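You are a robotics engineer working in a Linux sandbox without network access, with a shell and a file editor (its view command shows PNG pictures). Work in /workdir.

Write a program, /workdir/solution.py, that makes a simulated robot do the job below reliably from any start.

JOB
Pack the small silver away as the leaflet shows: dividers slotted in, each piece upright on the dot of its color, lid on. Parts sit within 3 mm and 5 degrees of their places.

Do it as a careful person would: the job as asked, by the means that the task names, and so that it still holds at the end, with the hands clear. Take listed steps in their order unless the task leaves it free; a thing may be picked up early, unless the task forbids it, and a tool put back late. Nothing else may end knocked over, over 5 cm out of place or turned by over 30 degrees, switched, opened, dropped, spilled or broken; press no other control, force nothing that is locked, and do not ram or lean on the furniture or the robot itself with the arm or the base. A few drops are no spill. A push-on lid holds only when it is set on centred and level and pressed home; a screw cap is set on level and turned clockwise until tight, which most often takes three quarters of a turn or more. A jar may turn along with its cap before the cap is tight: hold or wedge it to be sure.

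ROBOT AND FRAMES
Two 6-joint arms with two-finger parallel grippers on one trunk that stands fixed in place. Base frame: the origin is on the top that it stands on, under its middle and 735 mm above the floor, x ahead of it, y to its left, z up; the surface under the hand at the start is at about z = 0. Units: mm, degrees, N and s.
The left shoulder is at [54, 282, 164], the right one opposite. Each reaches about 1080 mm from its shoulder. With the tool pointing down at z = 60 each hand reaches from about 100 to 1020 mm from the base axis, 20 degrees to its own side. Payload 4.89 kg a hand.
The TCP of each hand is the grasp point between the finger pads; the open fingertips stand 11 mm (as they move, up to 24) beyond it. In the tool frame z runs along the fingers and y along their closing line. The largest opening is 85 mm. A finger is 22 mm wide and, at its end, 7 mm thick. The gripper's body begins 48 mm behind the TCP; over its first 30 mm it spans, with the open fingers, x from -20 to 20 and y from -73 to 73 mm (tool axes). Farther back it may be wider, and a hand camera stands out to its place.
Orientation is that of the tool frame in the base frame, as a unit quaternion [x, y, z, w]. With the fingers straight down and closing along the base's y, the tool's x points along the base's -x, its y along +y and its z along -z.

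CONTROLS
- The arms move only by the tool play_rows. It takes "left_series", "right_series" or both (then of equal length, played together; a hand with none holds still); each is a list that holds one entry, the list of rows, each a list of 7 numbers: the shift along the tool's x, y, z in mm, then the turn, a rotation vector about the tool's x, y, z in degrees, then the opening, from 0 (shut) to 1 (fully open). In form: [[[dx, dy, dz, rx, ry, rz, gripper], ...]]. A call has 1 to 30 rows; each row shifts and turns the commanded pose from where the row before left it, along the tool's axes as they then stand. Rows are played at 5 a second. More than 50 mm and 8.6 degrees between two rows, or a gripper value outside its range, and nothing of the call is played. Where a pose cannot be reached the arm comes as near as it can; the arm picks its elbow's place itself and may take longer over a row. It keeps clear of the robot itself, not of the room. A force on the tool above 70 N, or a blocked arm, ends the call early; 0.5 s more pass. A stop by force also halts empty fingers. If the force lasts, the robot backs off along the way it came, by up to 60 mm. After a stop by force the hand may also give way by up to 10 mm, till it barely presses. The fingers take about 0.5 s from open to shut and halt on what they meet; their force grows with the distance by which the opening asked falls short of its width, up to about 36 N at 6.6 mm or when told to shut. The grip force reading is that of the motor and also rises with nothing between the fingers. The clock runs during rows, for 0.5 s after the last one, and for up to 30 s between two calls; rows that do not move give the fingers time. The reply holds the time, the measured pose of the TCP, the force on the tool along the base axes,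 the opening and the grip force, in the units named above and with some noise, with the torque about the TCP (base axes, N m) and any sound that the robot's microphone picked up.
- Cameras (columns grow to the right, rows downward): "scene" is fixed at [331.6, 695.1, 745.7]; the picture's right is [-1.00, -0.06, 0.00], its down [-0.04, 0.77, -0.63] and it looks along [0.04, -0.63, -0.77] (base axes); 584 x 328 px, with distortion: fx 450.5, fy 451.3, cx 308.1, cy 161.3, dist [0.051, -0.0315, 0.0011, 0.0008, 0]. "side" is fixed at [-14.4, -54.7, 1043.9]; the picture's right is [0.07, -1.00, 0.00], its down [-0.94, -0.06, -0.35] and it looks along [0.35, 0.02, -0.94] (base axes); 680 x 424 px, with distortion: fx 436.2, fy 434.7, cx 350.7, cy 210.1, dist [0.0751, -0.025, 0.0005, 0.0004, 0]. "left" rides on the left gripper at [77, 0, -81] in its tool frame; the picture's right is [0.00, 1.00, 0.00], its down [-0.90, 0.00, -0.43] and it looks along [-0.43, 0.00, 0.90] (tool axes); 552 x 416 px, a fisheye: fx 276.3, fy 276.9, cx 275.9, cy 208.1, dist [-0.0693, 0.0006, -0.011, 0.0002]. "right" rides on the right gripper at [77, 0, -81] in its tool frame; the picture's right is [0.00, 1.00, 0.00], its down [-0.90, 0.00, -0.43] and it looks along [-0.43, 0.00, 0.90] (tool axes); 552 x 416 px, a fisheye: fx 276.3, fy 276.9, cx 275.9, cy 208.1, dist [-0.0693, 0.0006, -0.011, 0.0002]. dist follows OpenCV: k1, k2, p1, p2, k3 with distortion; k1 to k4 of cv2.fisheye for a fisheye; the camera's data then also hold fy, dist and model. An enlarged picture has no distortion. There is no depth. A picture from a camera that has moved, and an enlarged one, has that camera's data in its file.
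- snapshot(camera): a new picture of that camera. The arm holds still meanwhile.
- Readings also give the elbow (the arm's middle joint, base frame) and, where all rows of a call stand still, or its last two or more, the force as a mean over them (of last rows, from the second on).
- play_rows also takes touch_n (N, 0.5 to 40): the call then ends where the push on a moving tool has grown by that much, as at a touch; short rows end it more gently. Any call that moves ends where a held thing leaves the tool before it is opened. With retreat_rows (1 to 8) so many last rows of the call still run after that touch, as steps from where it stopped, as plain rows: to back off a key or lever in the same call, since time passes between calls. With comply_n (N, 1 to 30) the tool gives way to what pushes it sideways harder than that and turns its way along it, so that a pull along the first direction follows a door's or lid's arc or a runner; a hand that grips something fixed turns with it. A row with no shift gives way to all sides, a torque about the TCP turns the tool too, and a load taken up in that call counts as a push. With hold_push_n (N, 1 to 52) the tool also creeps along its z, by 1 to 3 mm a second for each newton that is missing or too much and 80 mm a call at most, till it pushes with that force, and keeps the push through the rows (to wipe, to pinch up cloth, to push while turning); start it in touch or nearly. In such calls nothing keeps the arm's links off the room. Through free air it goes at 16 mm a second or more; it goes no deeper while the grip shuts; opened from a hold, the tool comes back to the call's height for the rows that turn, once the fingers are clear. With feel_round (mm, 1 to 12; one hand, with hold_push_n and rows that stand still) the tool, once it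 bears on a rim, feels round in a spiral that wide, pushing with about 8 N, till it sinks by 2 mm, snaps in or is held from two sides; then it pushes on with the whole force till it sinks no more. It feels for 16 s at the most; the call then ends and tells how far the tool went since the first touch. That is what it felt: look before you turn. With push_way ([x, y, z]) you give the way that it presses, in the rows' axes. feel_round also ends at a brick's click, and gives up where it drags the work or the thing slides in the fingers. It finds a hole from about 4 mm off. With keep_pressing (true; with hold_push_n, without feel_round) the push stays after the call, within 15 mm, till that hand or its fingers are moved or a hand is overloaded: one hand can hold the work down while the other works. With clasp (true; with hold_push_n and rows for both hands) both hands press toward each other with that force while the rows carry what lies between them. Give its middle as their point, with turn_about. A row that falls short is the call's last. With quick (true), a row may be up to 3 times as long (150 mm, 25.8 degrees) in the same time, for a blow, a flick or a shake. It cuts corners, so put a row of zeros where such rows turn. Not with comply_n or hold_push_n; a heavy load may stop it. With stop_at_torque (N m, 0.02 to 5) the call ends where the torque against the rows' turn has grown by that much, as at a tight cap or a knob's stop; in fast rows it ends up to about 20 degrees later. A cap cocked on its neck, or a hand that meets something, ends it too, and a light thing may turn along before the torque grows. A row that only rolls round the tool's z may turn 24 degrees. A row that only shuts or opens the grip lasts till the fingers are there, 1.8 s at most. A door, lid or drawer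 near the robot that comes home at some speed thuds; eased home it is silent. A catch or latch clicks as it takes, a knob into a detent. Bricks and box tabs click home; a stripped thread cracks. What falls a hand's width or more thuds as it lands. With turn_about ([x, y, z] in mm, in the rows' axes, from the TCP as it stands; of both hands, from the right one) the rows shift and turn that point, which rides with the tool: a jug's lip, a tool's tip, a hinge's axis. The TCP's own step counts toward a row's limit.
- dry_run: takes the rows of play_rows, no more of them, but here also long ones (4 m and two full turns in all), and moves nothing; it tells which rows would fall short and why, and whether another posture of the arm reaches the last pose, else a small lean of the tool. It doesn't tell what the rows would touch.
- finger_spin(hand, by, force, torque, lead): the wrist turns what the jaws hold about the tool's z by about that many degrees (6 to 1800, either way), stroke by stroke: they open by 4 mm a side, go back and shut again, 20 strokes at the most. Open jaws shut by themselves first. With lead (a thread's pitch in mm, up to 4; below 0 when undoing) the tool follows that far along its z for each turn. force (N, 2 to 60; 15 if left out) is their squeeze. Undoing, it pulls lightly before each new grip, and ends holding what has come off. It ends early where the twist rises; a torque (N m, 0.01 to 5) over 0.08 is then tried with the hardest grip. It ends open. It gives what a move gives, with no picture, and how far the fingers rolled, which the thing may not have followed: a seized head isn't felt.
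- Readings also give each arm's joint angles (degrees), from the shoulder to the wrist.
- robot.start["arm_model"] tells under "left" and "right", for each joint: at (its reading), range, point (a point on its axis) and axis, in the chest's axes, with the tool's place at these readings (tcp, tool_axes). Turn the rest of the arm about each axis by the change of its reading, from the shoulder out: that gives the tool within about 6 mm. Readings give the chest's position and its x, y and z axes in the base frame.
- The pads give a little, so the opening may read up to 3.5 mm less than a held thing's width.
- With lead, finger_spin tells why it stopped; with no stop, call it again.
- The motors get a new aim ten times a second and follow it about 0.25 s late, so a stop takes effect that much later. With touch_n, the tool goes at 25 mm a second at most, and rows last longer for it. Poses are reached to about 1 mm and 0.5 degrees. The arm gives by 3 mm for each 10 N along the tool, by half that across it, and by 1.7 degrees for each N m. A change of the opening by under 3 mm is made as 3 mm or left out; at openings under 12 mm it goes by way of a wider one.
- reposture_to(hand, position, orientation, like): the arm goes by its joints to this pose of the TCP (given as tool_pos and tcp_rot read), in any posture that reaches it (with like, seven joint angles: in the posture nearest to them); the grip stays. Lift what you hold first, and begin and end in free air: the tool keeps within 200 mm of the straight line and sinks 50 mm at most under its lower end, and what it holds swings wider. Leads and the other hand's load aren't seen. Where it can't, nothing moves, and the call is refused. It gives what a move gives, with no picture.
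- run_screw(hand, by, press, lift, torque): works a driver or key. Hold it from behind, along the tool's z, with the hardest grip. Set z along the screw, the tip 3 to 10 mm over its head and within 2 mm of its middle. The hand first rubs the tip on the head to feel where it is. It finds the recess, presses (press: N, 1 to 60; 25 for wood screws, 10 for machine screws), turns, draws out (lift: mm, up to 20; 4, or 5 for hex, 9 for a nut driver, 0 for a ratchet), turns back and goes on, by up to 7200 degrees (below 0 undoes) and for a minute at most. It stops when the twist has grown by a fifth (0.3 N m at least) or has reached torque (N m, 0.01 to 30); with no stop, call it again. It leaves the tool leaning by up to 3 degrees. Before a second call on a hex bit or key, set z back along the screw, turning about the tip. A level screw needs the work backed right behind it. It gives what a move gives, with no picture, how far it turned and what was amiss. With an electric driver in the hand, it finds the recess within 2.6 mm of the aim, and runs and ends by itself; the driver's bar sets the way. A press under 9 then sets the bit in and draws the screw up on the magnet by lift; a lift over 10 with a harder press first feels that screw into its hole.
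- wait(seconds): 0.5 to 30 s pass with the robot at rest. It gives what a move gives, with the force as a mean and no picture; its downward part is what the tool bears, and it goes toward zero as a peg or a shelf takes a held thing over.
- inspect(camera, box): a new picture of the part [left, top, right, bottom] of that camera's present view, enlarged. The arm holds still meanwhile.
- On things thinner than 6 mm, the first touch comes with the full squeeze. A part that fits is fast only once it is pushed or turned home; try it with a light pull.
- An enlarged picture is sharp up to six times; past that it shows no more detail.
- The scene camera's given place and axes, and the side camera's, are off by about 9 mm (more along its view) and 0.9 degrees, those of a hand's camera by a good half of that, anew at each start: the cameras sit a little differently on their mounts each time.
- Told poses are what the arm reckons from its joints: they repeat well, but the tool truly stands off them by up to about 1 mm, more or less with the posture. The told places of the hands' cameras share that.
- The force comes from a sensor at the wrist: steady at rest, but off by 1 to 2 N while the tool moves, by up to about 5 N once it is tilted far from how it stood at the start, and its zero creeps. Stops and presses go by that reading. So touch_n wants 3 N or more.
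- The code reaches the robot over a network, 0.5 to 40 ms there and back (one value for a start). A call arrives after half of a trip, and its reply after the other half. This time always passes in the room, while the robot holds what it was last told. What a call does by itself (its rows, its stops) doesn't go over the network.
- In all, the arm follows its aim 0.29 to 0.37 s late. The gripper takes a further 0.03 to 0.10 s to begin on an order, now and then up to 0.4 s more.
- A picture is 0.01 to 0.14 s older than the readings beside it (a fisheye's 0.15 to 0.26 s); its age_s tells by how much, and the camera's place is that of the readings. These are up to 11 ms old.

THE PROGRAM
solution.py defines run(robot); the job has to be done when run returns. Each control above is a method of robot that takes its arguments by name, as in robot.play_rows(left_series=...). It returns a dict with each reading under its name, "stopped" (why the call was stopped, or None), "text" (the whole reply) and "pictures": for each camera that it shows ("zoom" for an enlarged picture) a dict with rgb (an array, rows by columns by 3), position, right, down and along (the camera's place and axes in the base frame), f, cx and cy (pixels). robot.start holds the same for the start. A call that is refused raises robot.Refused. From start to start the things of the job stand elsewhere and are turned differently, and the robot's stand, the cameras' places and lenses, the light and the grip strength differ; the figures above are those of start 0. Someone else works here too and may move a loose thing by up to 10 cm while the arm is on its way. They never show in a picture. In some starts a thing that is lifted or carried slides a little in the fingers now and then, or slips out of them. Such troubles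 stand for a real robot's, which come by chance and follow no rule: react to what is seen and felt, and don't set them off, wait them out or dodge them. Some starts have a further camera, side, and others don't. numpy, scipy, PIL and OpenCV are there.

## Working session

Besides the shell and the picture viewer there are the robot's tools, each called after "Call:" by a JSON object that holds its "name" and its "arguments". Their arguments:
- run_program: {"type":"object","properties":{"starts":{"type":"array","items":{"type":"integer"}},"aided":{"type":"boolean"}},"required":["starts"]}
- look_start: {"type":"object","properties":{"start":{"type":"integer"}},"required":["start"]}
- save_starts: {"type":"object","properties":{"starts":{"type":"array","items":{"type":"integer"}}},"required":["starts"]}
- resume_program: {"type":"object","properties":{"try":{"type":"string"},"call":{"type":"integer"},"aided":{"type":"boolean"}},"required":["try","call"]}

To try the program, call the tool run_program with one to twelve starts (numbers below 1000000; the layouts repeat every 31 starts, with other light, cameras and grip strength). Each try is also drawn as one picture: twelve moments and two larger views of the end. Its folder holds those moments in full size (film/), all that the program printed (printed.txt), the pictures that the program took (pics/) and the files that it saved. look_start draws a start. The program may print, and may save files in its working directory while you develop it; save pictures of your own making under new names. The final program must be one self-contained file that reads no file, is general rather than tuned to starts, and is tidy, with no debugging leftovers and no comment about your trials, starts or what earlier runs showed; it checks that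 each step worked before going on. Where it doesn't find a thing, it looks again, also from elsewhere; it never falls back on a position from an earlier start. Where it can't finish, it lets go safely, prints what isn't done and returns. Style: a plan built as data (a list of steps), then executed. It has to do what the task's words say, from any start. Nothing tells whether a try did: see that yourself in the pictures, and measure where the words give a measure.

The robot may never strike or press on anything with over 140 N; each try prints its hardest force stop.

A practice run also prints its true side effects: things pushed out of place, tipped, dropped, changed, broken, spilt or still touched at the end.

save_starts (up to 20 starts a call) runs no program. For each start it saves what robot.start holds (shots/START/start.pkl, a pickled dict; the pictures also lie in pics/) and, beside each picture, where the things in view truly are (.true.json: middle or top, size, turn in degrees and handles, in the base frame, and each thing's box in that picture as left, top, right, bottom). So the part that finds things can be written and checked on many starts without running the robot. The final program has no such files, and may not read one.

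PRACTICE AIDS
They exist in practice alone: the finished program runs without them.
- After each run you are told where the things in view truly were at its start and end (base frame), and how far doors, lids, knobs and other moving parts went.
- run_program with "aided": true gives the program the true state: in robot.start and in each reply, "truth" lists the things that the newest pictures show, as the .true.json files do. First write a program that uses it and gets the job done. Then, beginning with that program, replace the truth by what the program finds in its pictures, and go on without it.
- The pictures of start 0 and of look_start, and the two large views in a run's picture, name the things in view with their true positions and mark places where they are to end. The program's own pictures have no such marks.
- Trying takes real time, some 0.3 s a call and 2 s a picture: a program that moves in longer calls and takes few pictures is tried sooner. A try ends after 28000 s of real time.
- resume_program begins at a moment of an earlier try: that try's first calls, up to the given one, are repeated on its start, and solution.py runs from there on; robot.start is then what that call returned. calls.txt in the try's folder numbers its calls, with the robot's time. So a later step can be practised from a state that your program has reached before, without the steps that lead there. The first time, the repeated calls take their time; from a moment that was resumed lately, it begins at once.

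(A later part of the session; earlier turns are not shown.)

```bash
cd /workdir && cat src/55_models.py src/57_find.py
```

```text
# ---------------------------------------------------------------- the things
# A thing's frame lies at its middle, with z up when it stands as it should.

GOLD, RED, MAROON, BLUE, GREEN = np.array([(0.2, 0.4, -1), (0.7, -1, 0), (0.6, -2, 1.4), (-0.5, -0.5, 1), (-1, 0.9, 0)])
PLAIN = np.zeros(3)


def tinge(rgb, tint):
    return (rgb @ tint / (rgb.mean(-1) + 15)).astype(np.float32)


def paint(rgb, tint):
    """From 0 to 1, how surely these colours have the tint."""
    return np.clip((tinge(rgb, tint) - 0.08) / 0.2, 0, 1)


def thinned(edges, eye):
    """Leaves out the points that this eye sees close beside earlier ones."""
    rays = unit(eye - edges.points)
    crowded = cdist(rays, rays) * np.linalg.norm(eye - edges.points, axis=1) < 1.9
    keep = np.zeros(len(rays), bool)
    for k, near in enumerate(crowded):
        keep[k] = not (near & keep).any()
    return edges.only(keep)


@dataclass
class Grasp:
    """The tool's pose and the point between the pads in the thing's frame, and the thing's width there."""
    tool: np.ndarray
    contact: np.ndarray
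    width: float
    risk: float

    @staticmethod
    def at(contact, depth, width, turn=LEVEL, risk=0.0):
        """A grasp that is turned like this from straight down, with the fingertips `depth` beyond the contact."""
        axes = turn @ DOWN
        return Grasp(pose_of(contact + (depth - fingertip(width)) * axes[:, 2], axes), contact, width, risk)


class Turned:
    """A round piece: a profile of (radius, height), a painted band, and rings where its look changes.

    A ring is (radius, height, outward and upward part of the way in which the tint falls, tint)."""
    TIP_HEIGHT = 35
    symmetries = np.array([pose_of(axes=rot_z(yaw)) for yaw in range(0, 360, 15)])

    def __init__(self, profile, tint, band, rings, grip_height):
        profile = np.array(profile, float)
        self.tint, self.radius, self.height = tint, *profile.max(0)
        self.profile, self.band = profile - (0, self.height / 2), np.subtract(band, self.height / 2)
        self.rings = Edges.join([self.ring(*ring) for ring in rings])
        self.rests = (0, min(range(80, 100), key=lambda tilt: self.lowest(rot_y(tilt))), 180)
        stretches = [np.linspace(a, b, 2 + int(np.linalg.norm(b - a) / 2.5))
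                     for a, b in zip(self.profile, self.profile[1:])]
        section = np.concatenate([np.c_[s, np.tile(unit(s[-1] - s[0])[::-1] * (1, -1), (len(s), 1))]
                                  for s in stretches])
        radius, z, outward, upward = (column[:, None, None] for column in section.T)
        around = np.array([heading(angle) for angle in range(0, 361, 8)])
        self.skin = np.concatenate([radius * around + z * UP, outward * around + upward * UP], 2)
        half = (self.height / 2 - 4) * UP
        self.balls = np.concatenate([beads(out - half, out + half, 5, 3) for out in (self.radius - 4) * around[::5]])
        self.core = np.linspace(-0.7, 0.7, 3)[:, None] * half
        self.grasps = []
        for slant in sorted(range(-150, 151, 15), key=abs):
            z = grip_height - self.height / 2 - (9 if abs(slant) > 125 else 0)
            depth = grip_height - self.TIP_HEIGHT if abs(slant) < 20 else 8 if abs(slant) < 125 else 6
            self.grasps.append(Grasp.at(z * UP, depth, 2 * self.radius_at(z), rot_y(slant), 1.0 * (abs(slant) > 125)))
        self.grasps += [Grasp.at(0 * UP, 8, self.height, rot_x(side), 1.5) for side in (-90, 90)]
        self.grasps += [Grasp.at((3 - self.height / 2) * UP, 7, 2 * self.profile[1, 0], rot_y(side * slant), 2.5)
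                        for slant in range(75, 166, 15) for side in (-1, 1)]

    def ring(self, radius, z, outward, upward, tint):
        edges = circle_edges((0, 0, z - self.height / 2), radius, tint, 45)
        return Edges.of(edges.points, edges.along, unit(outward * edges.out + upward * UP), tint)

    def radius_at(self, z):
        return np.interp(z, self.profile[1:-1, 1], self.profile[1:-1, 0], left=0, right=0)

    def solids(self, pose):
        return [Drum(nudged(pose, (0, 0, -self.height / 2, 0, 0, 0)), self.radius, self.height)]

    def edges(self, eye):
        """The edges that show from this eye, which is given in the thing's frame."""
        facing = ((eye - self.skin[..., :3]) * self.skin[..., 3:]).sum(2)
        found = []
        for skin, level in ((self.skin, facing), (self.skin.swapaxes(0, 1), facing.T)):
            crossed = level[1:] * level[:-1] < 0
            share = (level[:-1][crossed] / (level[:-1] - level[1:])[crossed])[:, None]
            found.append(skin[:-1][crossed] * (1 - share) + skin[1:][crossed] * share)
        points, normals = np.split(np.concatenate(found), 2, 1)
        painted = (points[:, 2:] >= self.band[0]) & (points[:, 2:] <= self.band[1])
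        outline = Edges.of(points, unit(np.cross(normals, eye - points)), unit(normals), painted * self.tint)
        edges = Edges.join([self.rings, outline])
        sight = edges.points[:, None] + np.arange(1.0, 62, 1.5)[:, None] * unit(eye - edges.points)[:, None]
        clear = np.hypot(sight[..., 0], sight[..., 1]) > self.radius_at(sight[..., 2]) - 0.25
        return thinned(edges.only(clear.all(1)), eye)

    def lowest(self, axes):
        """How far the thing reaches below its middle when it is turned like this."""
        return np.max(self.profile[:, 0] * np.hypot(axes[2, 0], axes[2, 1]) - self.profile[:, 1] * axes[2, 2])


class Slab:
    """A flat-sided thing with its length along x."""
    symmetries = np.array([np.eye(4), pose_of(axes=rot_z(180))])

    def __init__(self, size, tint, crease, grasps, notches=()):
        self.size, self.height, self.tint, self.grasps = np.array(size, float), size[2], tint, grasps
        self.radius, self.crease = np.linalg.norm(self.size) / 2, crease
        self.sides, balls, axes = [], [], np.eye(3)
        for (i, j), a, b in itertools.product(((2, 1), (2, 0), (0, 1)), (1, -1), (1, -1)):
            first, second, along = a * axes[i], b * axes[j], axes[3 - i - j]
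            middle, length = (first + second) * self.size / 2, self.size @ along
            half = along * max(length / 2 - 2, 0.5)
            edges = line_edges(middle - half, middle + half, first + second, tint, max(2.5, length / 40))
            plain = [all(abs(x - notch) > 6 for notch in notches) for x in edges.points[:, 0]]
            self.sides.append((first, second, edges.only(np.array(plain))))
            balls.append(beads(middle - half, middle + half, 2, 10))
        self.balls = np.concatenate(balls)

    def solids(self, pose):
        return [Block(pose, self.size)]

    def edges(self, eye):
        creases, outline = [], []
        for first, second, edges in self.sides:
            sight = eye - edges.points.mean(0)
            shown = [sight @ face > 0.17 * abs(sight @ (first + second - face)) for face in (first, second)]
            if shown[0] != shown[1]:
                outline.append(edges)
            elif shown[0] and first[2] > 0 and sight @ first > 0.8 * abs(sight @ second):
                creases.append(Edges.of(edges.points, edges.along, second - first, self.crease))
        return thinned(Edges.join(creases + outline), eye)

    def lowest(self, axes):
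        return np.abs(axes[2]) @ self.size / 2


class Lid(Slab):
    KNOB_RADIUS, KNOB_HEIGHT = 12.0, 24.0
    symmetries = np.eye(4)[None]

    def __init__(self, size):
        self.knob = (size[2] / 2 + self.KNOB_HEIGHT) * UP
        grasps = [Grasp.at(self.knob - 5 * UP, 13, 2 * self.KNOB_RADIUS, rot_z(yaw)) for yaw in (90, -90)]
        super().__init__(size, MAROON, PLAIN, grasps)

    def solids(self, pose):
        return super().solids(pose) + [Drum(pose @ pose_of(self.height / 2 * UP), self.KNOB_RADIUS, self.KNOB_HEIGHT)]


class Divider(Slab):
    """A thin strip with notches half-way into its upper (side 1) or lower edge (side -1).

    The other places along it: where it may be gripped, where its holder's blocks are, and how far from the grip the
    mark is, which is the first end or notch that the hand's camera sees through the slit between the fingers."""
    STANDING_TILT, SLIT_REACH = 22, 7.3

    def __init__(self, length, notches, side, grip_places, block_place, to_mark):
        grasps = [replace(self.face_grasp(place), risk=4.0 * rank) for rank, place in enumerate(grip_places)]
        super().__init__((length, 3, 30), BRIGHT, BRIGHT, grasps, notches)
        self.notches = np.array([(x + dx, 0, side * z) for x in notches for dx in (-0.6, 0.6) for z in (6, 9, 12)])
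        self.block_place, self.to_mark = block_place, to_mark
        self.pinch_places = np.linspace(12 - length / 2, length / 2 - 12, 1 + 2 * (length // 18))
        self.press_places = (25 - length / 2, length / 2 - 25)

    @staticmethod
    def face_grasp(place, yaw=0, depth=9):
        return Grasp.at(np.array([place, 0, 5]), depth, 3, rot_z(yaw))

    def edge_grasps(self, pose):
        """Grasps from straight above across a lying divider, with the fingertips just over its lower edge."""
        lean = abs(pose[2, 2])
        depth, width = lean * self.height / 2 - 1.5, self.size[1:] @ (lean, np.sqrt(1 - lean ** 2))
        return [Grasp.at(np.array([x, 0, 0]), depth, width, pose[:3, :3].T @ rot_z(yaw_of(pose) + yaw), (x / 45) ** 2)
                for x in self.pinch_places for yaw in (0, 180)]

    def blocks(self, pose):
        """The holder of a divider that stands in this pose."""
        return [Block(pose @ pose_of((side * self.block_place, 0, -9)), (16, 16, 12)) for side in (-1, 1)]

    def right_way_up(self, views, pose):
        """A lying divider's pose, or the same turned about, whichever has the notches where the views show them."""
        def gaps(pose):
            notches, beside = apply(pose, self.notches), apply(pose, self.notches + (9, 0, 0))
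            return sum(np.abs(view.colours(notches) - view.colours(beside)).sum() for view in views)

        return max(pose, pose @ pose_of(axes=rot_y(180)), key=gaps)

    def has_slid(self, view, pose, mark):
        """Whether a held divider's mark is seen to be out of its place along the top edge."""
        if abs(apply(inverse(pose), view.eye)[1]) > self.SLIT_REACH:
            return False
        step = 0.25
        x, y = np.meshgrid(np.arange(-22, 10, step), np.arange(-2.75, 2.8, step))
        top = apply(pose, np.dstack([mark + x, y, 0 * x + self.height / 2]))
        strip = np.log(sample(view.rgb, view.pixels(top)) + 15)
        flanks = np.linalg.norm(np.gradient(strip[:, :40].mean(1), axis=0), axis=1)
        width = int(self.size[1] / step)
        middle = width // 2 + (flanks[:-width] * flanks[width:]).argmax()
        edge = strip[middle - 2:middle + 3].mean(0)
        slope = ndimage.gaussian_filter1d(edge, 1 / step, axis=0, order=1, mode="nearest")
        change = np.linalg.norm(slope, axis=1) / step
        change *= change == ndimage.maximum_filter1d(change, 9)
        return change[x[0] < -3.5].max() > 0.055 or change[np.abs(x[0]) <= 3.5].max() < 0.02


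MODELS = {
    "long divider": Divider(288, (-87, -29, 29, 87), 1, (0, -58), 115, 83),
    "short divider": Divider(114, (0,), -1, (-18,), 40, 75),
    "cup": Turned([(0, 0), (18, 0), (18, 2.2), (8, 6), (3.6, 10), (5.2, 15.5), (3.4, 20.5), (5, 22.5), (11, 26),
                   (14.8, 30), (17, 35), (18.3, 42), (19, 50), (19, 56), (0, 56)], GOLD, (99, 99),
                  [(18, 56, 1, 0, GOLD), (19, 56, 1, 1, PLAIN), (18, 2.2, 1, 1, PLAIN)], 50),
    "pepper pot": Turned([(0, 0), (19, 0), (19, 3), (16.3, 6), (15, 41.5), (16, 42), (16, 45.5), (13.6, 51), (9, 54.4),
                          (4, 55.8), (0, 56)], RED, (6.5, 41),
                         [(16.3, 6, 0.3, -1, RED), (16, 42, -0.3, 1, RED), (19, 3, 1, 1, PLAIN)], 43),
    "salt cellar": Turned([(0, 0), (18, 0), (18, 2.5), (9, 8), (11, 12), (19, 17), (20, 19), (20, 26), (19.5, 26.2),
                           (19.5, 47), (0, 47)], BLUE, (26.1, 47.5),
                          [(17, 47, 1, 0, PLAIN), (20, 26, 0.3, -1, BLUE), (18, 2.5, 1, 1, PLAIN)], 40),
    "lid": Lid((306, 132, 64)),
}
PIECES, DIVIDERS = ("cup", "pepper pot", "salt cellar"), ("long divider", "short divider")
SEATS = {"long divider": [pose_of((0, 0, 15), rot_z(-90))], "lid": [pose_of((0, 0, 31), rot_z(-90))],
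         "short divider": [pose_of((0, y, 15)) for y in (-87, -29, 29, 87)]}


def clear_sight(eye, points, solids):
    """Which points no solid hides from the eye; only the first stretch of each sight line is tested."""
    sight = points[:, None] + np.arange(3.0, 150, 2.5)[:, None] * unit(eye - points)[:, None]
    return gap_to(solids, sight, 0) > 0


def fit_model(model, views, pose, slack, reaches, solids=(), axes=None, tinted=True):
    near = [solid for solid in solids if solid.distance(pose[:3, 3]) < model.radius + 70]

    def edges_for(view, now):
        edges = model.edges(apply(inverse(now), view.eye))
        edges.tint = edges.tint * tinted
        return edges.only(clear_sight(view.eye, apply(now, edges.points), near))

    return fit_pose(views, pose, edges_for, slack, reaches, axes)


def fit_slab(model, views, pose, solids):
    """Fits a divider or the lid near this pose; if that is poor, also as if it leant or rested on something."""
    along, lying = pose[:3, 0], pose[2, 2] < 0.7
    turns = [(20 if lying else 11) * along, 450 / model.radius * np.cross(UP, along)]
    slack, best = (5, 4, 4, 8, 3, 1) if lying else (5, 5, 2, 1, 1, 3), (pose, 0)
    for rise, turn in itertools.product((0, 6, 12), [0 * UP, *turns, *np.negative(turns)]):
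        guess = pose_of(pose[:3, 3] + rise * UP, spin(turn) @ pose[:3, :3])
        fit = fit_model(model, views, guess, slack, (6, 3, 1.5, 1), solids)
        if fit[1] > best[1] + 0.05 and fit[0][2, 3] - model.lowest(fit[0][:3, :3]) > -3:
            best = fit
        if best[1] > (0.85 if lying else 0.68):
            break
    for guess in [nudged(best[0], (shift, 0, 0, 0, 0, 0)) for shift in (-10, 10, -20, 20)]:
        fit = fit_model(model, views, guess, (5, 0, 0, 0, 0, 0), (6, 3, 1.5, 1), solids)
        if fit[1] > best[1] + 0.07:
            best = fit
    for roll, leeway in ((0, 2), (90, 7.5), (-90, 7.5)):
        axes = rot_z(yaw_of(best[0])) @ rot_x(roll)
        on_mat = pose_of((*best[0][:2, 3], MAT_Z + model.lowest(axes)), axes)
        if (np.array(apart(on_mat, best[0])) < (3, leeway)).all():
            return fit_model(model, views, on_mat, (3, 3, 0, 0, 0, 1), (1.5, 1), solids, LEVEL)[0], best[1]
    return best


def painted_right(model, views, pose, solids):
    """False if the views show a piece's painted band and it has not its colour."""
    points, normals = np.split(model.skin.reshape(-1, 6), 2, 1)
    band = (points[:, 2] > model.band[0] + 1) & (points[:, 2] < model.band[1] - 1)
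    points, normals, found = apply(pose, points[band]), normals[band] @ pose[:3, :3].T, []
    for view in views if band.any() else ():
        facing = (unit(view.eye - points) * normals).sum(1) > 0.25
        shown = facing & view.sees(points) & clear_sight(view.eye, points, solids)
        found += list(paint(view.colours(points), model.tint)[shown])
    return len(found) < 20 or np.mean(found) > 0.08


def brought_to_rest(model, views, pose, levels, solids):
    """A piece's pose, made exact if it stands or lies on one of these levels."""
    pose = levelled(pose)
    for tilt, level in itertools.product(model.rests, levels):
        axes = rot_z(yaw_of(pose @ pose_of(axes=rot_z(90))) - 90) @ rot_y(tilt)
        resting = pose_of((*pose[:2, 3], level + model.lowest(axes)), axes)
        if (np.array(apart(resting, pose)) < 4).all():
            slack = (4, 4, 0, 0, 0, 4 * (0 < tilt < 180))
            return fit_model(model, views, resting, slack, (1.5, 1, 0.8), solids, LEVEL)[0]
    return pose


def fit_held(model, view, pose, pads):
    """Fits a held thing that may have turned or sunk between the pads; `pads` is the tool's frame at the contact."""
    def misgiving(fit):
        distance, angle = apart(fit[0], pose)
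        return distance / 200 + angle / 150 - fit[1]

    line_of_sight = tipping(unit(view.eye - pose[:3, 3]))
    near, steady = fit_model(model, [view], pose, (1, 1, 0, 0, 0, 0), (1.2, 0.8), axes=line_of_sight)
    steady *= apart(near, pose)[0] < 1.3
    if steady > 0.85:
        return pose, steady
    guesses = [shifted(pads @ pose_of(axes=rot_y(turn)) @ inverse(pads) @ pose, -sink * UP)
               for turn in (0, -7, 7, -15, 15, -24, 24) for sink in (0, 3, 6, 10)]
    slid, share = min([fit_model(model, [view], guess, (2, 0.3, 2, 0.5, 3, 0.5), (2, 1.2, 0.8), axes=pads[:3, :3])
                       for guess in guesses], key=misgiving)
    return (slid, share) if share > steady + 0.2 else (pose, steady)


# ---------------------------------------------------------------- finding things on the table

class Patch:
    """The surroundings of a place as one view shows them, with the edges brought out that no known solid explains."""
    STEP, REACH = 0.7, 130

    def __init__(self, view, centre, tint, solids):
        self.eye, self.range, self.ray = view.eye, np.linalg.norm(centre - view.eye), unit(centre - view.eye)
        self.axes = tipping(self.ray)[:, :2]
        ticks = np.arange(-self.REACH, self.REACH + 1) * self.STEP
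        pixels = view.pixels(centre + np.dstack(np.meshgrid(ticks, ticks)) @ self.axes.T)
        rgb = sample(cv2.GaussianBlur(view.rgb, (0, 0), max(0.4, 0.35 * view.scale(centre))), pixels)
        shown = (sample(view.open_view, pixels) > 0.99).astype(np.float32)
        for points in (solid.contours() for solid in solids):
            points = points[np.abs(self.cells(points)).max(1) < self.REACH]
            columns, rows = np.round(self.cells(points[clear_sight(self.eye, points, solids)]) + self.REACH).T
            shown[rows.astype(int), columns.astype(int)] = 0
        self.shown = cv2.erode(shown, np.ones((5, 5)))
        xx, xy, yy = edge_moments(rgb)
        self.grain = self.blurred(np.dstack([xx - yy, 2 * xy]) / (xx + yy + 0.003)[..., None])
        self.slope = self.blurred(-4 * np.dstack(gradient(paint(rgb, tint))))

    def blurred(self, image):
        return cv2.GaussianBlur(image * self.shown[..., None], (0, 0), 0.9 / self.STEP).reshape(-1, 2)

    def cells(self, points):
        offsets = points - self.eye
        return (offsets @ self.axes) * self.range / (offsets @ self.ray)[..., None] / self.STEP

    def support(self, pose, edges, shifts):
        """How well the picture bears out these edges of a thing, for each shift of its pose."""
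        points = apply(pose, edges.points)
        cells = self.cells(points)
        normals = unit(self.cells(points + edges.along @ pose[:3, :3].T) - cells)[:, ::-1] * (1, -1)
        normals *= np.sign(((self.cells(points + edges.out @ pose[:3, :3].T) - cells) * normals).sum(1))[:, None]
        moves = self.cells(pose[:3, 3] + shifts) - self.cells(pose[:3, 3])
        row = (1, 2 * self.REACH + 1)
        where = ((np.round(cells) + self.REACH) @ row).astype(int) + (np.round(moves) @ row).astype(int)[:, None]
        doubled = np.c_[normals[:, 0] ** 2 - normals[:, 1] ** 2, 2 * normals.prod(1)]
        tinted = edges.tint.any(1)
        return (np.tensordot(self.grain.take(where, 0, mode="clip"), doubled, 2)
                + np.tensordot(self.slope.take(where[:, tinted], 0, mode="clip"), normals[tinted], 2)
                - 0.12 * self.shown.take(where, mode="clip") @ (1 + 3 * tinted)) / 100


def gradient(image):
    return [cv2.Sobel(image, cv2.CV_32F, *order, scale=1 / 8) for order in ((1, 0), (0, 1))]


def edge_moments(rgb):
    dx, dy = gradient(np.log(rgb + 15))
    return (dx * dx).sum(2), (dx * dy).sum(2), (dy * dy).sum(2)


@functools.lru_cache(maxsize=None)
def usual_edges(model, slant, distance):
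    return model.edges(distance * rot_y(slant) @ UP)


def attitudes(*tilts):
    return [rot_z(yaw) @ rot_y(tilt) for tilt, step in tilts for yaw in range(0, 360, step)]


RESTING = attitudes((0, 360), (17, 45), (90, 10))
TUMBLED = RESTING + attitudes((32, 20), (48, 15), (62, 15), (76, 15), (105, 15), (125, 20), (150, 30), (180, 360))
CLEAR_SCORE = 0.33


def spread(levels):
    """These heights and the ones between them, at which a thing may be wedged."""
    return np.linspace(min(levels), max(levels), 1 + round(np.ptp(levels) / 7.5))


def search_pose(model, views, near, levels, solids, turns=RESTING, reach=24):
    """Tries a piece in these attitudes round a place, on supports of these heights, clear of the solids.

    Gives the best score and its pose."""
    middle = np.array([*near[:2], np.mean(levels) + 25])
    solids = [solid for solid in solids if solid.distance(middle) < reach + 50]
    patches = [Patch(view, middle, model.tint, solids) for view in views]
    ticks = np.arange(-reach, reach + 1, 2.0)
    shifts = np.array([(x, y, 0) for x in ticks for y in ticks if np.hypot(x, y) <= reach])
    best = (-np.inf, None)
    for axes, level in itertools.product(turns, levels):
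        pose = pose_of((*near[:2], level + model.lowest(axes)), axes)
        scores = -1.0 * (gap_to(solids, apply(pose, model.core) + shifts[:, None], 0) < 2)
        for patch in patches:
            eye = apply(inverse(pose), patch.eye)
            edges = usual_edges(model, 4 * round(angle_between(eye, UP) / 4), 40 * round(patch.range / 40))
            facing = nudged(pose, (0, 0, 0, 0, 0, np.degrees(np.arctan2(eye[1], eye[0]))))
            scores = scores + patch.support(facing, edges, shifts) / len(patches)
        if scores.max() > best[0]:
            best = (scores.max(), shifted(pose, shifts[scores.argmax()]))
    return best


def blend(views, z, feature):
    """A feature of the pictures laid out on the table at this height, and where it is known; steep views count most."""
    total, weights, places = 0, 0, TABLE.places(z)
    for view in views:
        pixels = view.pixels(places)
        weight = (sample(view.open_view, pixels) > 0.99) * unit(view.eye - places)[..., 2] ** 8
        total, weights = total + weight * sample(feature(view), pixels), weights + weight
    return (total / (weights + 1e-6)).astype(np.float32), weights > 0.03


def busyness(view):
    """High where edges of several directions meet."""
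    xx, xy, yy = edge_moments(cv2.GaussianBlur(view.rgb, (0, 0), 1.0))
    weight = cv2.erode(view.open_view, np.ones((5, 5))) / (xx + yy + 0.006)
    xx, xy, yy = (cv2.GaussianBlur(v * weight, (0, 0), 7) for v in (xx, xy, yy))
    return xx + yy - np.hypot(xx - yy, 2 * xy)


def peaks(score, least, spacing):
    """Rows and columns of the local maxima, the highest first."""
    tops = np.argwhere((score > least) & (score == ndimage.maximum_filter(score, int(2 * spacing / TABLE.step))))
    return tops[np.argsort(-score[tuple(tops.T)])]


def best_views(views, place, count):
    """The steepest views that show a place."""
    showing = [view for view in views if view.sees(ball_points(place, 25)).mean() > 0.75]
    return sorted(showing, key=lambda view: unit(place - view.eye)[2])[:count]


def hunches(kind, views, rise):
    """Places this far above the mat where a piece may be: by its paint or, where that may not show, by its edges."""
    z = {"cup": 58, "pepper pot": 26, "salt cellar": 42}[kind]
    painted, known = blend(views, z + rise, lambda view: paint(view.rgb, MODELS[kind].tint))
    tops = list(peaks(cv2.GaussianBlur(painted * known, (0, 0), 8 / TABLE.step), 0.05, 22))
    if kind == "cup" or rise > 0:
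        tops += list(peaks(np.multiply(*blend(views, 24 + rise, busyness)), 0.17, 22))
    return [TABLE.place(column, row, 30 + rise) for row, column in tops]


def either_side(image, offset, axis):
    return np.maximum(np.roll(image, offset, axis), np.roll(image, -offset, axis))


def spot_oblongs(level, known, z, size, yaws, contrast):
    """The rectangles of this size that stand out from a chart on all sides, as (score, pose), the clearest first."""
    level = np.where(known, level, level[known].mean()).astype(np.float32)
    length, width = (2 * int(side / TABLE.step / 2) + 1 for side in size)
    side = int(np.hypot(*level.shape))
    best, turn = np.full(level.shape, -np.inf), np.zeros(level.shape)
    for yaw in yaws:
        warp = cv2.getRotationMatrix2D((level.shape[1] / 2, level.shape[0] / 2), float(yaw), 1)
        warp[:, 2] += (side - np.array(level.shape[::-1])) / 2
        turned = cv2.warpAffine(level, warp, (side, side), borderMode=cv2.BORDER_REPLICATE)

        flanks = either_side(cv2.blur(turned, (5, 3)), width // 2 + 3, 0)
        ridge = np.clip((cv2.blur(turned, (5, width)) - flanks) / contrast, 0, 1)
        weakest = cv2.erode(cv2.blur(ridge, (7, 1)), np.ones((1, length - 8)))
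        score = (cv2.blur(ridge, (length, 1)) + weakest - either_side(ridge, length // 2 + 4, 1)) / 2
        score = cv2.warpAffine(score, warp, level.shape[::-1], flags=cv2.WARP_INVERSE_MAP | cv2.INTER_LINEAR) * known
        best, turn = np.maximum(best, score), np.where(score > best, yaw, turn)
    return [(best[row, column], pose_of(TABLE.place(column, row, z), rot_z(turn[row, column])))
            for row, column in peaks(best, 0.25, 20)]


def lightness(view):
    return np.log(view.rgb[..., :2].mean(2) + 15)


def spot_mat(views):
    """The green mat as a block."""
    green = np.multiply(*blend(views, MAT_Z, lambda view: tinge(view.rgb, GREEN))) > 0.17
    green = ndimage.binary_opening(green, iterations=3)
    labels, count = ndimage.label(green)
    wide = np.isin(labels, [k + 1 for k in range(count) if (labels == k + 1).sum() * TABLE.step ** 2 > 4000])
    if not wide.any():
        raise Trouble("the mat is not in sight")
    middle, size, yaw = cv2.minAreaRect(TABLE.places(0)[wide][:, :2].astype(np.float32))
    return Block(pose_of((*middle, 0), rot_z(yaw)), (size[0] + 6, size[1] + 6, 2 * MAT_Z))


def spot_leaflet(views, box):
    """The leaflet that leans on its stand behind the box, as solids."""
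    def whiteness(view):
        return np.clip((view.rgb.min(2) / (view.rgb.max(2) + 5) - 0.6) / 0.1, 0, 1)

    beyond = TABLE.places(0) - box[:3, 3]
    white = np.multiply(*blend(views, 15, whiteness)) * (beyond[..., 0] > 100) * (np.abs(beyond[..., 1]) < 400)
    depth, width = int(30 / TABLE.step), int(420 / TABLE.step)
    sheet = cv2.blur(white, (depth, width))
    score = sheet - np.roll(sheet, depth, 1) - 0.3 * either_side(cv2.blur(white, (depth, 9)), width // 2 + 5, 0)
    row, column = np.unravel_index(score.argmax(), score.shape)
    if score[row, column] < 0.15:
        raise Trouble("the leaflet is not in sight")
    foot = pose_of(TABLE.place(column, row, 0) - (17, 0, 0))
    return [Block(foot @ pose_of(axes=rot_y(26)) @ pose_of((25, 0, 140)), (50, 430, 330)),
            Block(foot @ pose_of((140, 0, 75)), (150, 430, 150))]
```

```bash
cd /workdir && cat src/60_cell.py
```

```text
# ---------------------------------------------------------------- the work place

COUNTS = {"lid": 1, "long divider": 1, "short divider": 4, "salt cellar": 2, "pepper pot": 2, "cup": 6}
CLUTTER_TOP = 94.0
TABLE_TOP = Block(pose_of((300, 0, -50)), (1400, 1800, 100))
CLUTTER = Block(pose_of((300, 0, 0)), (1400, 1800, 2 * CLUTTER_TOP))
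OUT_OF_BOUNDS = [Block(pose_of((1175, 0, 0)), (1000, 4000, 4000)), Block(pose_of((1040, 1480, 0)), (1000, 2000, 4000))]
OUT_OF_BOUNDS += [Block(pose_of((0, 1500 * side, 0)), (4000, 1000, 4000)) for side in (-1, 1)]
UNSEEN_BACK = [Block(pose_of((660, 0, 140)), (340, 900, 280))]
BOX_PARTS = [Block(pose_of((0, 0, -6)), (132, 306, 12))]
BOX_PARTS += [Block(pose_of((60 * s, 0, RIM_HEIGHT / 2)), (4, 298, RIM_HEIGHT)) for s in (-1, 1)]
BOX_PARTS += [Block(pose_of((0, 147 * s, RIM_HEIGHT / 2)), (124, 4, RIM_HEIGHT)) for s in (-1, 1)]
TOOL_TURNS = np.array([rot_z(yaw) @ rot_y(tilt) @ DOWN for yaw in range(0, 360, 30) for tilt in (0, 22, -18)])
SURVEY_SPOTS = {"left": [(320, 400), (320, 230), (130, 200), (480, 130), (110, -90), (110, -280), (260, -400)],
                "right": [(150, 40), (330, 0), (480, -100), (300, -200), (500, -380), (330, -480), (130, 330)]}
CALIBRATION_VIEWS = [(0, 0, 0, 230), (0, 0, 20, 300), (0, 70, 0, 300), (0, 150, 0, 230), (130, 0, 15, 260),
                     (0, 0, -20, 200), (-130, 0, 15, 260), (0, -70, 0, 300), (0, -150, 0, 230)]


@dataclass(eq=False)
class Thing:
    kind: str
    pose: np.ndarray
    home: np.ndarray = None  # its place in the box's frame, once it is packed
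    snags: int = 0  # how often it could not be taken

    @property
    def model(self):
        return MODELS[self.kind]

    @property
    def centre(self):
        return self.pose[:3, 3]

    @property
    def tilt(self):
        return angle_between(self.pose[:3, 2], UP)

    @property
    def is_fallen_divider(self):
        return self.kind in DIVIDERS and self.tilt > Divider.STANDING_TILT

    def solids(self):
        return self.model.solids(self.pose)

    def corners(self, margin):
        """Points round the thing for a picture to take in."""
        points = self.model.balls[:, :3]
        low, high = points.min(0) - margin, points.max(0) + margin
        return apply(self.pose, list(itertools.product(*np.linspace(low, high, 3).T)))


class Cell:
    """The two arms and what is known of the table. One arm works while the other is parked."""

    def __init__(self, robot):
        self.robot, self.arms = robot, {hand: Arm(robot, hand) for hand in HANDS}
        for hand in HANDS:
            self.arms[hand].other = self.arms[other_than(hand)]
        self.hand, self.boxes, self.dot_kinds, self.things = None, {}, None, []
        self.leaflet, self.mat, self.holders, self.last_seen, self.letdowns = UNSEEN_BACK, None, [], None, []
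        self.random = np.random.default_rng(1)

    @property
    def arm(self):
        return self.arms[self.hand]

    @property
    def box(self):
        """The box's pose as the working arm finds it."""
        return self.boxes[self.hand] if self.hand in self.boxes else next(iter(self.boxes.values()))

    def hands(self):
        return sorted(HANDS, key=lambda hand: hand != self.hand)

    def solids(self, without=None):
        parts = [Block(self.box @ part.pose, part.size) for part in BOX_PARTS] if self.boxes else []
        parts += [block for holder in self.holders for block in holder.model.blocks(holder.pose)]
        parts += [solid for thing in self.things if thing is not without for solid in thing.solids()]
        return TRUNK + OUT_OF_BOUNDS + self.leaflet + parts

    def high_solids(self, without=None):
        """What is in the way of moves above the table's clutter."""
        tall = [solid for thing in self.things if thing is not without for solid in thing.solids()
                if thing.kind == "lid" or thing.centre[2] + thing.model.lowest(thing.pose[:3, :3]) > CLUTTER_TOP - 2]
        return [CLUTTER] + TRUNK + OUT_OF_BOUNDS + self.leaflet + tall

    # ------------------------------------------------------------ getting about

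    def swing(self, arm, joints, load=NO_LOAD, without=None, stride=42):
        """Takes an arm through free air to these joint angles."""
        arm.settle()
        balls = np.r_[hand_balls(arm.jaw * FULL_OPENING), hand_balls(arm.opening)]
        for seed in range(5):
            way = find_way(arm.hand, arm.joints, joints, arm.other.joints, balls, load, self.high_solids(without), seed)
            if way is None:
                continue
            steps = joint_steps(arm.hand, way, stride, 7.5)
            poses = list(tool_poses(arm.hand, steps)[1:])
            tight = own_gap(arm.hand, steps, arm.other.joints).min() < 25
            if not tight or arm.can_follow(poses):
                arm.play(poses)
                return
        raise NoWay(f"no way for the {arm.hand} arm")

    def use(self, hand):
        """Parks the other arm, so that this one has the whole table."""
        other = self.arms[other_than(hand)]
        if np.abs(other.joints - PARKED).max() > 3:
            self.swing(other, PARKED)
            other.settle()
        self.hand = hand
        return self.arm

    def travel(self, pose, **options):
        joints = solve_joints(self.hand, pose, POSTURE)[0]
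        if np.isnan(joints).any():
            raise NoWay(f"the {self.hand} arm does not reach that far")
        self.swing(self.arm, joints, **options)
        self.arm.settle()
        if apart(self.arm.pose, pose)[0] > 8:
            raise Trouble(f"the {self.hand} arm did not get to its pose")

    def reachable(self, hand, poses):
        """Joint angles for these poses, and which of them the open hand may take up in free air."""
        joints = solve_joints(hand, poses, POSTURE)
        fine = ~np.isnan(joints).any(1) & (np.abs(joints[:, 4] - 90) < 65)
        fine[fine] = own_gap(hand, joints[fine], PARKED) > 4
        fine[fine] = room_gap(hand, joints[fine], HAND_HULL, self.high_solids()) > 14
        return joints, fine

    # ------------------------------------------------------------ looking

    def viewpoints(self, hand, points, distance, slants, subject):
        """Tool poses that show these points: poses, joint angles, directions to the camera, and how much is hidden.

        If the points belong to a divider, its faces count as hidden in views along its length."""
        arm, centre = self.arms[hand], points.mean(0)
        start = self.random.uniform(0, 30)
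        ways = np.array([rot_z(start + yaw) @ rot_y(slant) @ UP
                         for slant in slants for yaw in range(0, 360, 30 if slant else 360)])
        ways, turns = np.repeat(ways, len(TOOL_TURNS), 0), np.tile(TOOL_TURNS, (len(ways), 1, 1))
        eyes = centre + distance * ways
        poses = np.tile(np.eye(4), (len(ways), 1, 1))
        poses[:, :3, :3], poses[:, :3, 3] = turns, eyes - turns @ arm.mount[:3, 3]
        local = np.einsum("nki,nij->nkj", np.r_[[centre], points] - eyes[:, None], turns @ arm.mount[:3, :3])
        hidden = 1 - sample(arm.outlook, arm.lens.pixels(local)).mean(1)
        joints, fine = self.reachable(hand, poses)
        fine &= (unit(local[:, 0])[:, 2] > 0.85) & (hidden < 0.5)
        poses, joints, ways, eyes, hidden = (column[fine] for column in (poses, joints, ways, eyes, hidden))
        sight = centre + np.linspace(0.1, 0.85, 16)[:, None] * (eyes - centre)[:, None]
        own = [Rod(a[:, None], b[:, None], radius) for a, b, radius in arm_rods(hand, joints)[:6]]
        hidden += np.clip(1 - gap_to(own + TRUNK + self.leaflet, sight, 0) / 40, 0, 2)
        hidden += np.clip(1 - gap_to(self.solids(subject), sight, 0) / 18, 0, 1) / 2
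        if subject is not None and subject.kind in DIVIDERS:
            hidden += np.maximum(0.42 - np.abs(ways @ unit(np.cross(UP, subject.pose[:3, 0]))), 0) * 1.6
        return poses, joints, ways, hidden + np.clip(1 - own_gap(hand, joints, PARKED) / 30, 0, 1) / 4

    def look(self, points, distance, slants, count, subject=None, hands=None, zoom=True, earlier=()):
        """Pictures of these points from directions that lie well apart, also from those of the earlier ones."""
        options = {}
        for hand in hands or self.hands():
            options[hand] = self.viewpoints(hand, points, distance, slants, subject)
            ways = options[hand][2][options[hand][3] < 0.4]
            if len(ways) and (count == 1 or (ways @ ways.T).min() < 0.8):
                break
        else:
            hand = max(options, key=lambda hand: (options[hand][3] < 1).sum())
        poses, joints, ways, hidden = options[hand]
        arm, views, left = self.use(hand) if len(poses) else None, [], np.ones(len(poses), bool)
        for _ in range(count + 4):
            if len(views) == count or not left.any():
                break
            cost = 5 * hidden + np.abs(joints - arm.joints).max(1) / 150
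            for view in [*earlier, *views]:
                cost += 4 * np.maximum(ways @ unit(view.eye - points.mean(0)) - 0.55, 0)
            choice = np.flatnonzero(left)[cost[left].argmin()]
            left &= np.abs(joints - joints[choice]).max(1) > 12
            arm.set_jaw(FULL_OPENING)
            with contextlib.suppress(NoWay):
                self.travel(poses[choice])
                views.append(arm.close_up(points) if zoom else arm.snapshot())
        return views

    def overlook(self, spot, distance=370, hands=None):
        """A wide picture from above a spot of the table, in a list; an empty list if no arm gets there."""
        ring = circle_edges((*spot, 20), 150, PLAIN, 12).points
        return self.look(ring, distance, (0, 14), 1, hands=hands, zoom=False)

    def survey(self, hand, jitter=0):
        return [view for spot in SURVEY_SPOTS[hand]
                for view in self.overlook(spot + self.random.uniform(-jitter, jitter, 2), hands=[hand])]

    def learn_camera(self, hand):
        """Finds the box, and from its dots how the hand's camera sits and sees colours."""
        arm, box = self.use(hand), self.box if self.boxes else None
        for spot in itertools.product((280, 180, 380), (0, 150, -150)):
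            for view in self.overlook(spot, hands=[hand]) if box is None else ():
                box = spot_box(view, floor_pattern, 0, range(-88, 92, 4))
        if box is None:
            raise Trouble("the box is not in sight")
        corners, views = apply(box, rectangle_edges(70, 150, 0).points), []
        for along, yaw, tilt, distance in CALIBRATION_VIEWS:
            axes = rot_z(yaw + self.random.uniform(-4, 4)) @ rot_y(tilt) @ DOWN
            eye = apply(box, (0, along, 0)) - distance * axes @ rot_y(-10) @ UP
            pose = pose_of(eye - axes @ NOMINAL_MOUNT[:3, 3], axes)
            if self.reachable(hand, pose[None])[1][0]:
                self.travel(pose)
                views.append(arm.close_up(corners))
        arm.correction, self.boxes[hand] = calibrate(views, box)
        floor, self.dot_kinds = read_dots(views[0], self.box)
        arm.balance = arm.balance * FLOOR_COLOUR / FLOOR_COLOUR.mean() * floor.mean() / floor
        if any(self.dot_kinds.count(kind) != COUNTS[kind] for kind in PIECES):
            raise Trouble("the dots' colours are not clear")

    def fit_box(self, views, guess, slack, reaches):
        """Fits the box, with what is packed in it, near this pose."""
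        points = apply(self.box, BOX_EDGES.points)
        solids = [solid for solid in self.solids() if solid.distance(self.box[:3, 3]) < 200]

        def edges_for(view, now):
            return BOX_EDGES.only(clear_sight(apply(self.box @ inverse(now), view.eye), points, solids))

        return fit_pose(views, guess, edges_for, (slack, slack, 0, 0, 0, slack / 5), reaches)

    def find_box(self):
        """Looks whether the box has been moved; what is packed goes along with it."""
        guess = self.box
        for _ in range(3):
            views = self.look(apply(guess, RIM_EDGES.points), 290, (0, 14), 3)
            pose, share = self.fit_box(views, guess, 6, (7, 4, 1.8, 1.2))
            if share > 0.55:
                break
            for view in self.overlook(self.box[:2, 3] + self.random.uniform(-40, 40, 2)):
                spot = spot_box(view, rim_pattern, RIM_HEIGHT, yaw_of(self.box) + np.arange(-50, 51, 2))
                guess = guess if spot is None else shifted(spot, (self.box[2, 3] - FLOOR_Z) * UP)
        if share > 0.55 and (np.array(apart(pose, self.box)) > (1.0, 0.4)).any():
            shift = pose @ inverse(self.box)
            self.boxes = {hand: shift @ box for hand, box in self.boxes.items()}
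            for thing in self.things:
                thing.pose = thing.pose if thing.home is None else shift @ thing.pose

    # ------------------------------------------------------------ keeping track of the things

    def beside_box(self, places):
        """How far these places lie outside the box's walls, at whatever height."""
        return Block(self.box, (*BOX_INSIDE, 999)).distance(places)

    def within_mat(self, places):
        """How far these places lie inside the mat's edge, at whatever height."""
        return -Block(self.mat.pose, (*self.mat.size[:2], 999)).distance(places)

    def levels_at(self, place):
        """Heights of what a thing near this place may rest or lean on."""
        ground = np.array([*place[:2], MAT_Z])
        beside_box, within_mat = self.beside_box(place), self.within_mat(ground)
        beside_lid = gap_to([thing.solids()[0] for thing in self.things if thing.kind == "lid"],
                            np.array([[ground + 30 * UP]]), 0)[0]
        packed = {thing.kind for thing in self.things if thing.home is not None} | set(DIVIDERS)
        free = min(beside_box, beside_lid) > 0
        supports = [(0, free and within_mat < 45), (MAT_Z, free and within_mat > -45), (FLOOR_Z, beside_box <= 0),
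                    (MAT_Z + MODELS["lid"].height, beside_lid < 24),
                    *[(FLOOR_Z + MODELS[kind].height, beside_box < 24) for kind in packed]]
        return np.unique([level for level, there in supports if there])

    def taken(self, place, without=None):
        return gap_to(self.solids(without), np.array([[place]]), 0)[0] < 6

    def has_room(self, thing):
        """Whether a thing may be in its supposed place for all that is known of the others."""
        if thing.kind not in DIVIDERS:
            return thing.kind == "lid" or not self.taken(thing.centre)
        points = apply(thing.pose, np.linspace(-0.45, 0.45, 27)[:, None] * (thing.model.size[0], 0, 0))
        return (gap_to(self.solids(), points[:, None], 0) < 2.5).mean() < 0.45

    def dots(self):
        return [Drum(self.box @ pose_of(dot), DOT_RADIUS, 0) for dot in DOTS]

    def piece_candidates(self, kind, views):
        """Tries the usual attitudes wherever a piece may be and, failing that, any attitude where it was last seen."""
        def search(near, turns):
            showing, levels = best_views(views, near, 3), self.levels_at(near)
            levels = [level for level in (levels if turns is RESTING else spread(levels)) if -60 < level - near[2] < 25]
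            known = any(score > 0.3 and np.linalg.norm((pose[:3, 3] - near)[:2]) < 24 for score, pose, _ in found)
            if showing and levels and not known and not self.taken(near):
                score, pose = search_pose(MODELS[kind], showing, near, levels, self.solids() + self.dots(), turns)
                found.append((score, pose, score > CLEAR_SCORE and turns is RESTING))

        found, places = [], hunches(kind, views, 0) + hunches(kind, views, MODELS["lid"].height)
        for place in places:
            search(place, RESTING)
        for place in sorted(places, key=self.way_from_loss):
            clear = sum(score > CLEAR_SCORE for score, _, _ in found)
            if clear < self.missing()[kind] and self.way_from_loss(place) < 190:
                search(place, TUMBLED)
        found.sort(key=lambda entry: -entry[0])
        return [(Thing(kind, pose), sure) for score, pose, sure in found if score > 0.07]

    def way_from_loss(self, place):
        return np.inf if self.last_seen is None else np.linalg.norm((place - self.last_seen)[:2])

    def candidates(self, kind, views):
        """Things of this kind that the views may show, the likeliest first, each with whether it is beyond doubt."""
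        if kind in PIECES:
            return self.piece_candidates(kind, views)
        model = MODELS[kind]
        top, feature = MAT_Z + model.height, (lambda view: tinge(view.rgb, RED)) if kind == "lid" else lightness
        yaws = np.arange(-180, 0, 400 / model.size[0])
        found = spot_oblongs(*blend(views, top, feature), top - model.height / 2, model.size[:2], yaws, 0.3)
        found = [(score, pose) for score, pose in found if kind == "lid" or self.beside_box(pose[:3, 3]) > 12]
        if kind == "lid" or not self.holders:
            return [(Thing(kind, pose), score > 0.6) for score, pose in found[:12]]
        found += [(0.55, self.box @ seat) for seat in SEATS[kind]]
        for level in (MAT_Z, FLOOR_Z + model.height, MAT_Z + MODELS["lid"].height):
            for score, pose in spot_oblongs(*blend(views, level + 3, lightness), 0, model.size[::2], yaws, 0.3):
                found += [(score, pose @ pose_of((0, 0, ground + model.size[1] / 2), rot_x(90)))
                          for ground in self.levels_at(pose[:3, 3]) if abs(ground - level) < 10]
        return [(Thing(kind, pose), False) for _, pose in sorted(found, key=lambda entry: -entry[0])]

    def measure(self, thing, views, enough=0.38):
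        """Refits a thing near its supposed pose; gives False if the views do not show enough of its edges there."""
        model, solids = thing.model, self.solids(thing)
        if not views:
            return False
        if thing.kind in DIVIDERS and not thing.is_fallen_divider and self.beside_box(thing.centre) < 0:
            share = fit_model(model, views, thing.pose, (0, 0.3, 1, 0, 0.5, 0), (1.4, 1, 0.8), solids, tinted=False)[1]
            return share > enough - 0.05
        if thing.kind not in PIECES:
            pose, share = fit_slab(model, views, thing.pose, solids)
            if share < max(enough, 0.48 if thing.kind == "lid" else 0.62):
                return False
            thing.pose = pose
            if thing.is_fallen_divider:
                thing.pose = model.right_way_up(views, pose)
            return True
        levels = self.levels_at(thing.centre)
        for turns, heights in ((RESTING, levels), (TUMBLED, spread(levels))):
            score, pose = search_pose(model, views, thing.centre, heights, solids + self.dots(), turns)
            reaches = (4, 2.5) * (turns is TUMBLED) + (2.5, 1.5, 1, 0.8)
            pose, share = fit_model(model, views, pose, (4, 4, 4, 8, 8, 0), reaches, solids)
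            clear = score > 0.12 and share > max(enough, 0.5 * (turns is RESTING))
            found = clear and not self.taken(pose[:3, 3], thing)
            if found and (pose[2, 2] > 0.9 or painted_right(model, views, pose, solids)):
                thing.pose = brought_to_rest(model, views, pose, levels, solids)
                return True
        return False

    def examine(self, thing):
        """Looks closely at a thing from two sides, and from two more if in doubt; gives False if it is not there."""
        distance, views = max(235 - thing.centre[2] / 2, 1.6 * thing.model.radius), []
        for enough in (0.54, 0.38):
            views += self.look(thing.corners(16), distance, (22, 34), 2, thing, earlier=views)
            if self.measure(thing, views, enough):
                return True
        return False

    def missing(self):
        return Counter(COUNTS) - Counter(thing.kind for thing in self.things)

    def take_stock(self, views):
        """Adds the things that are not accounted for, as far as these views show them: first those beyond doubt."""
        doubtful = {kind: [] for kind in self.missing() if views}
        for kind, things in doubtful.items():
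            for thing, sure in self.candidates(kind, views):
                if not sure:
                    things.append(thing)
                elif kind in self.missing() and self.has_room(thing):
                    self.things.append(thing)
        for kind, things in doubtful.items():
            self.look_into(kind, things)
        if not self.missing():
            self.letdowns = []

    def look_into(self, kind, things):
        """Examines doubtful things, the likeliest first; places that were examined in vain before wait their turn."""
        def rank(thing):
            offsets = (np.reshape(self.letdowns, (-1, 3)) - thing.centre) * (1, 1, kind not in PIECES)
            return things.index(thing) + 6 * (np.linalg.norm(offsets, axis=1) < 12).sum()

        limit = len(self.letdowns) + 4
        while kind in self.missing() and len(self.letdowns) < limit and any(map(self.has_room, things)):
            thing = min(filter(self.has_room, things), key=rank)
            things.remove(thing)
            if self.examine(thing) and self.has_room(thing):
                self.things.append(thing)
            else:
                self.letdowns.append(thing.centre)

    def find_missing(self):
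        """Looks round where a thing was last seen, then over the whole table, till every thing is accounted for."""
        if self.last_seen is not None and self.missing():
            ring = circle_edges((*self.last_seen[:2], 20), 120, PLAIN, 12).points
            self.take_stock(self.look(ring, 300, (0, 14, 24), 3, zoom=False))
        if self.missing():
            self.take_stock([view for hand in self.hands() for view in self.survey(hand, 20)])
        if self.missing():
            self.things = [thing for thing in self.things if thing.home is not None or self.examine(thing)]
            self.take_stock([view for hand in self.hands() for view in self.survey(hand, 70)])
        if self.missing():
            raise Trouble("not found: " + ", ".join(self.missing()))

    def lose(self, thing):
        """Forgets where a thing was, so that it will be looked for."""
        self.things.remove(thing)
        self.last_seen = thing.centre
        raise Trouble(f"a {thing.kind} is not where it was")

    def get_to_know(self):
        views = []
        for hand in HANDS:
            if hand not in self.boxes:
                self.learn_camera(hand)
            views += self.survey(hand, 10)
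        self.mat = spot_mat(views)
        self.leaflet = spot_leaflet(views, self.box)
        self.take_stock(views)
        self.find_missing()
        dividers = [thing for thing in self.things if thing.kind in DIVIDERS]
        for thing in dividers:
            if not self.examine(thing):
                self.lose(thing)
        self.holders = [Thing(thing.kind, thing.pose) for thing in dividers]
```

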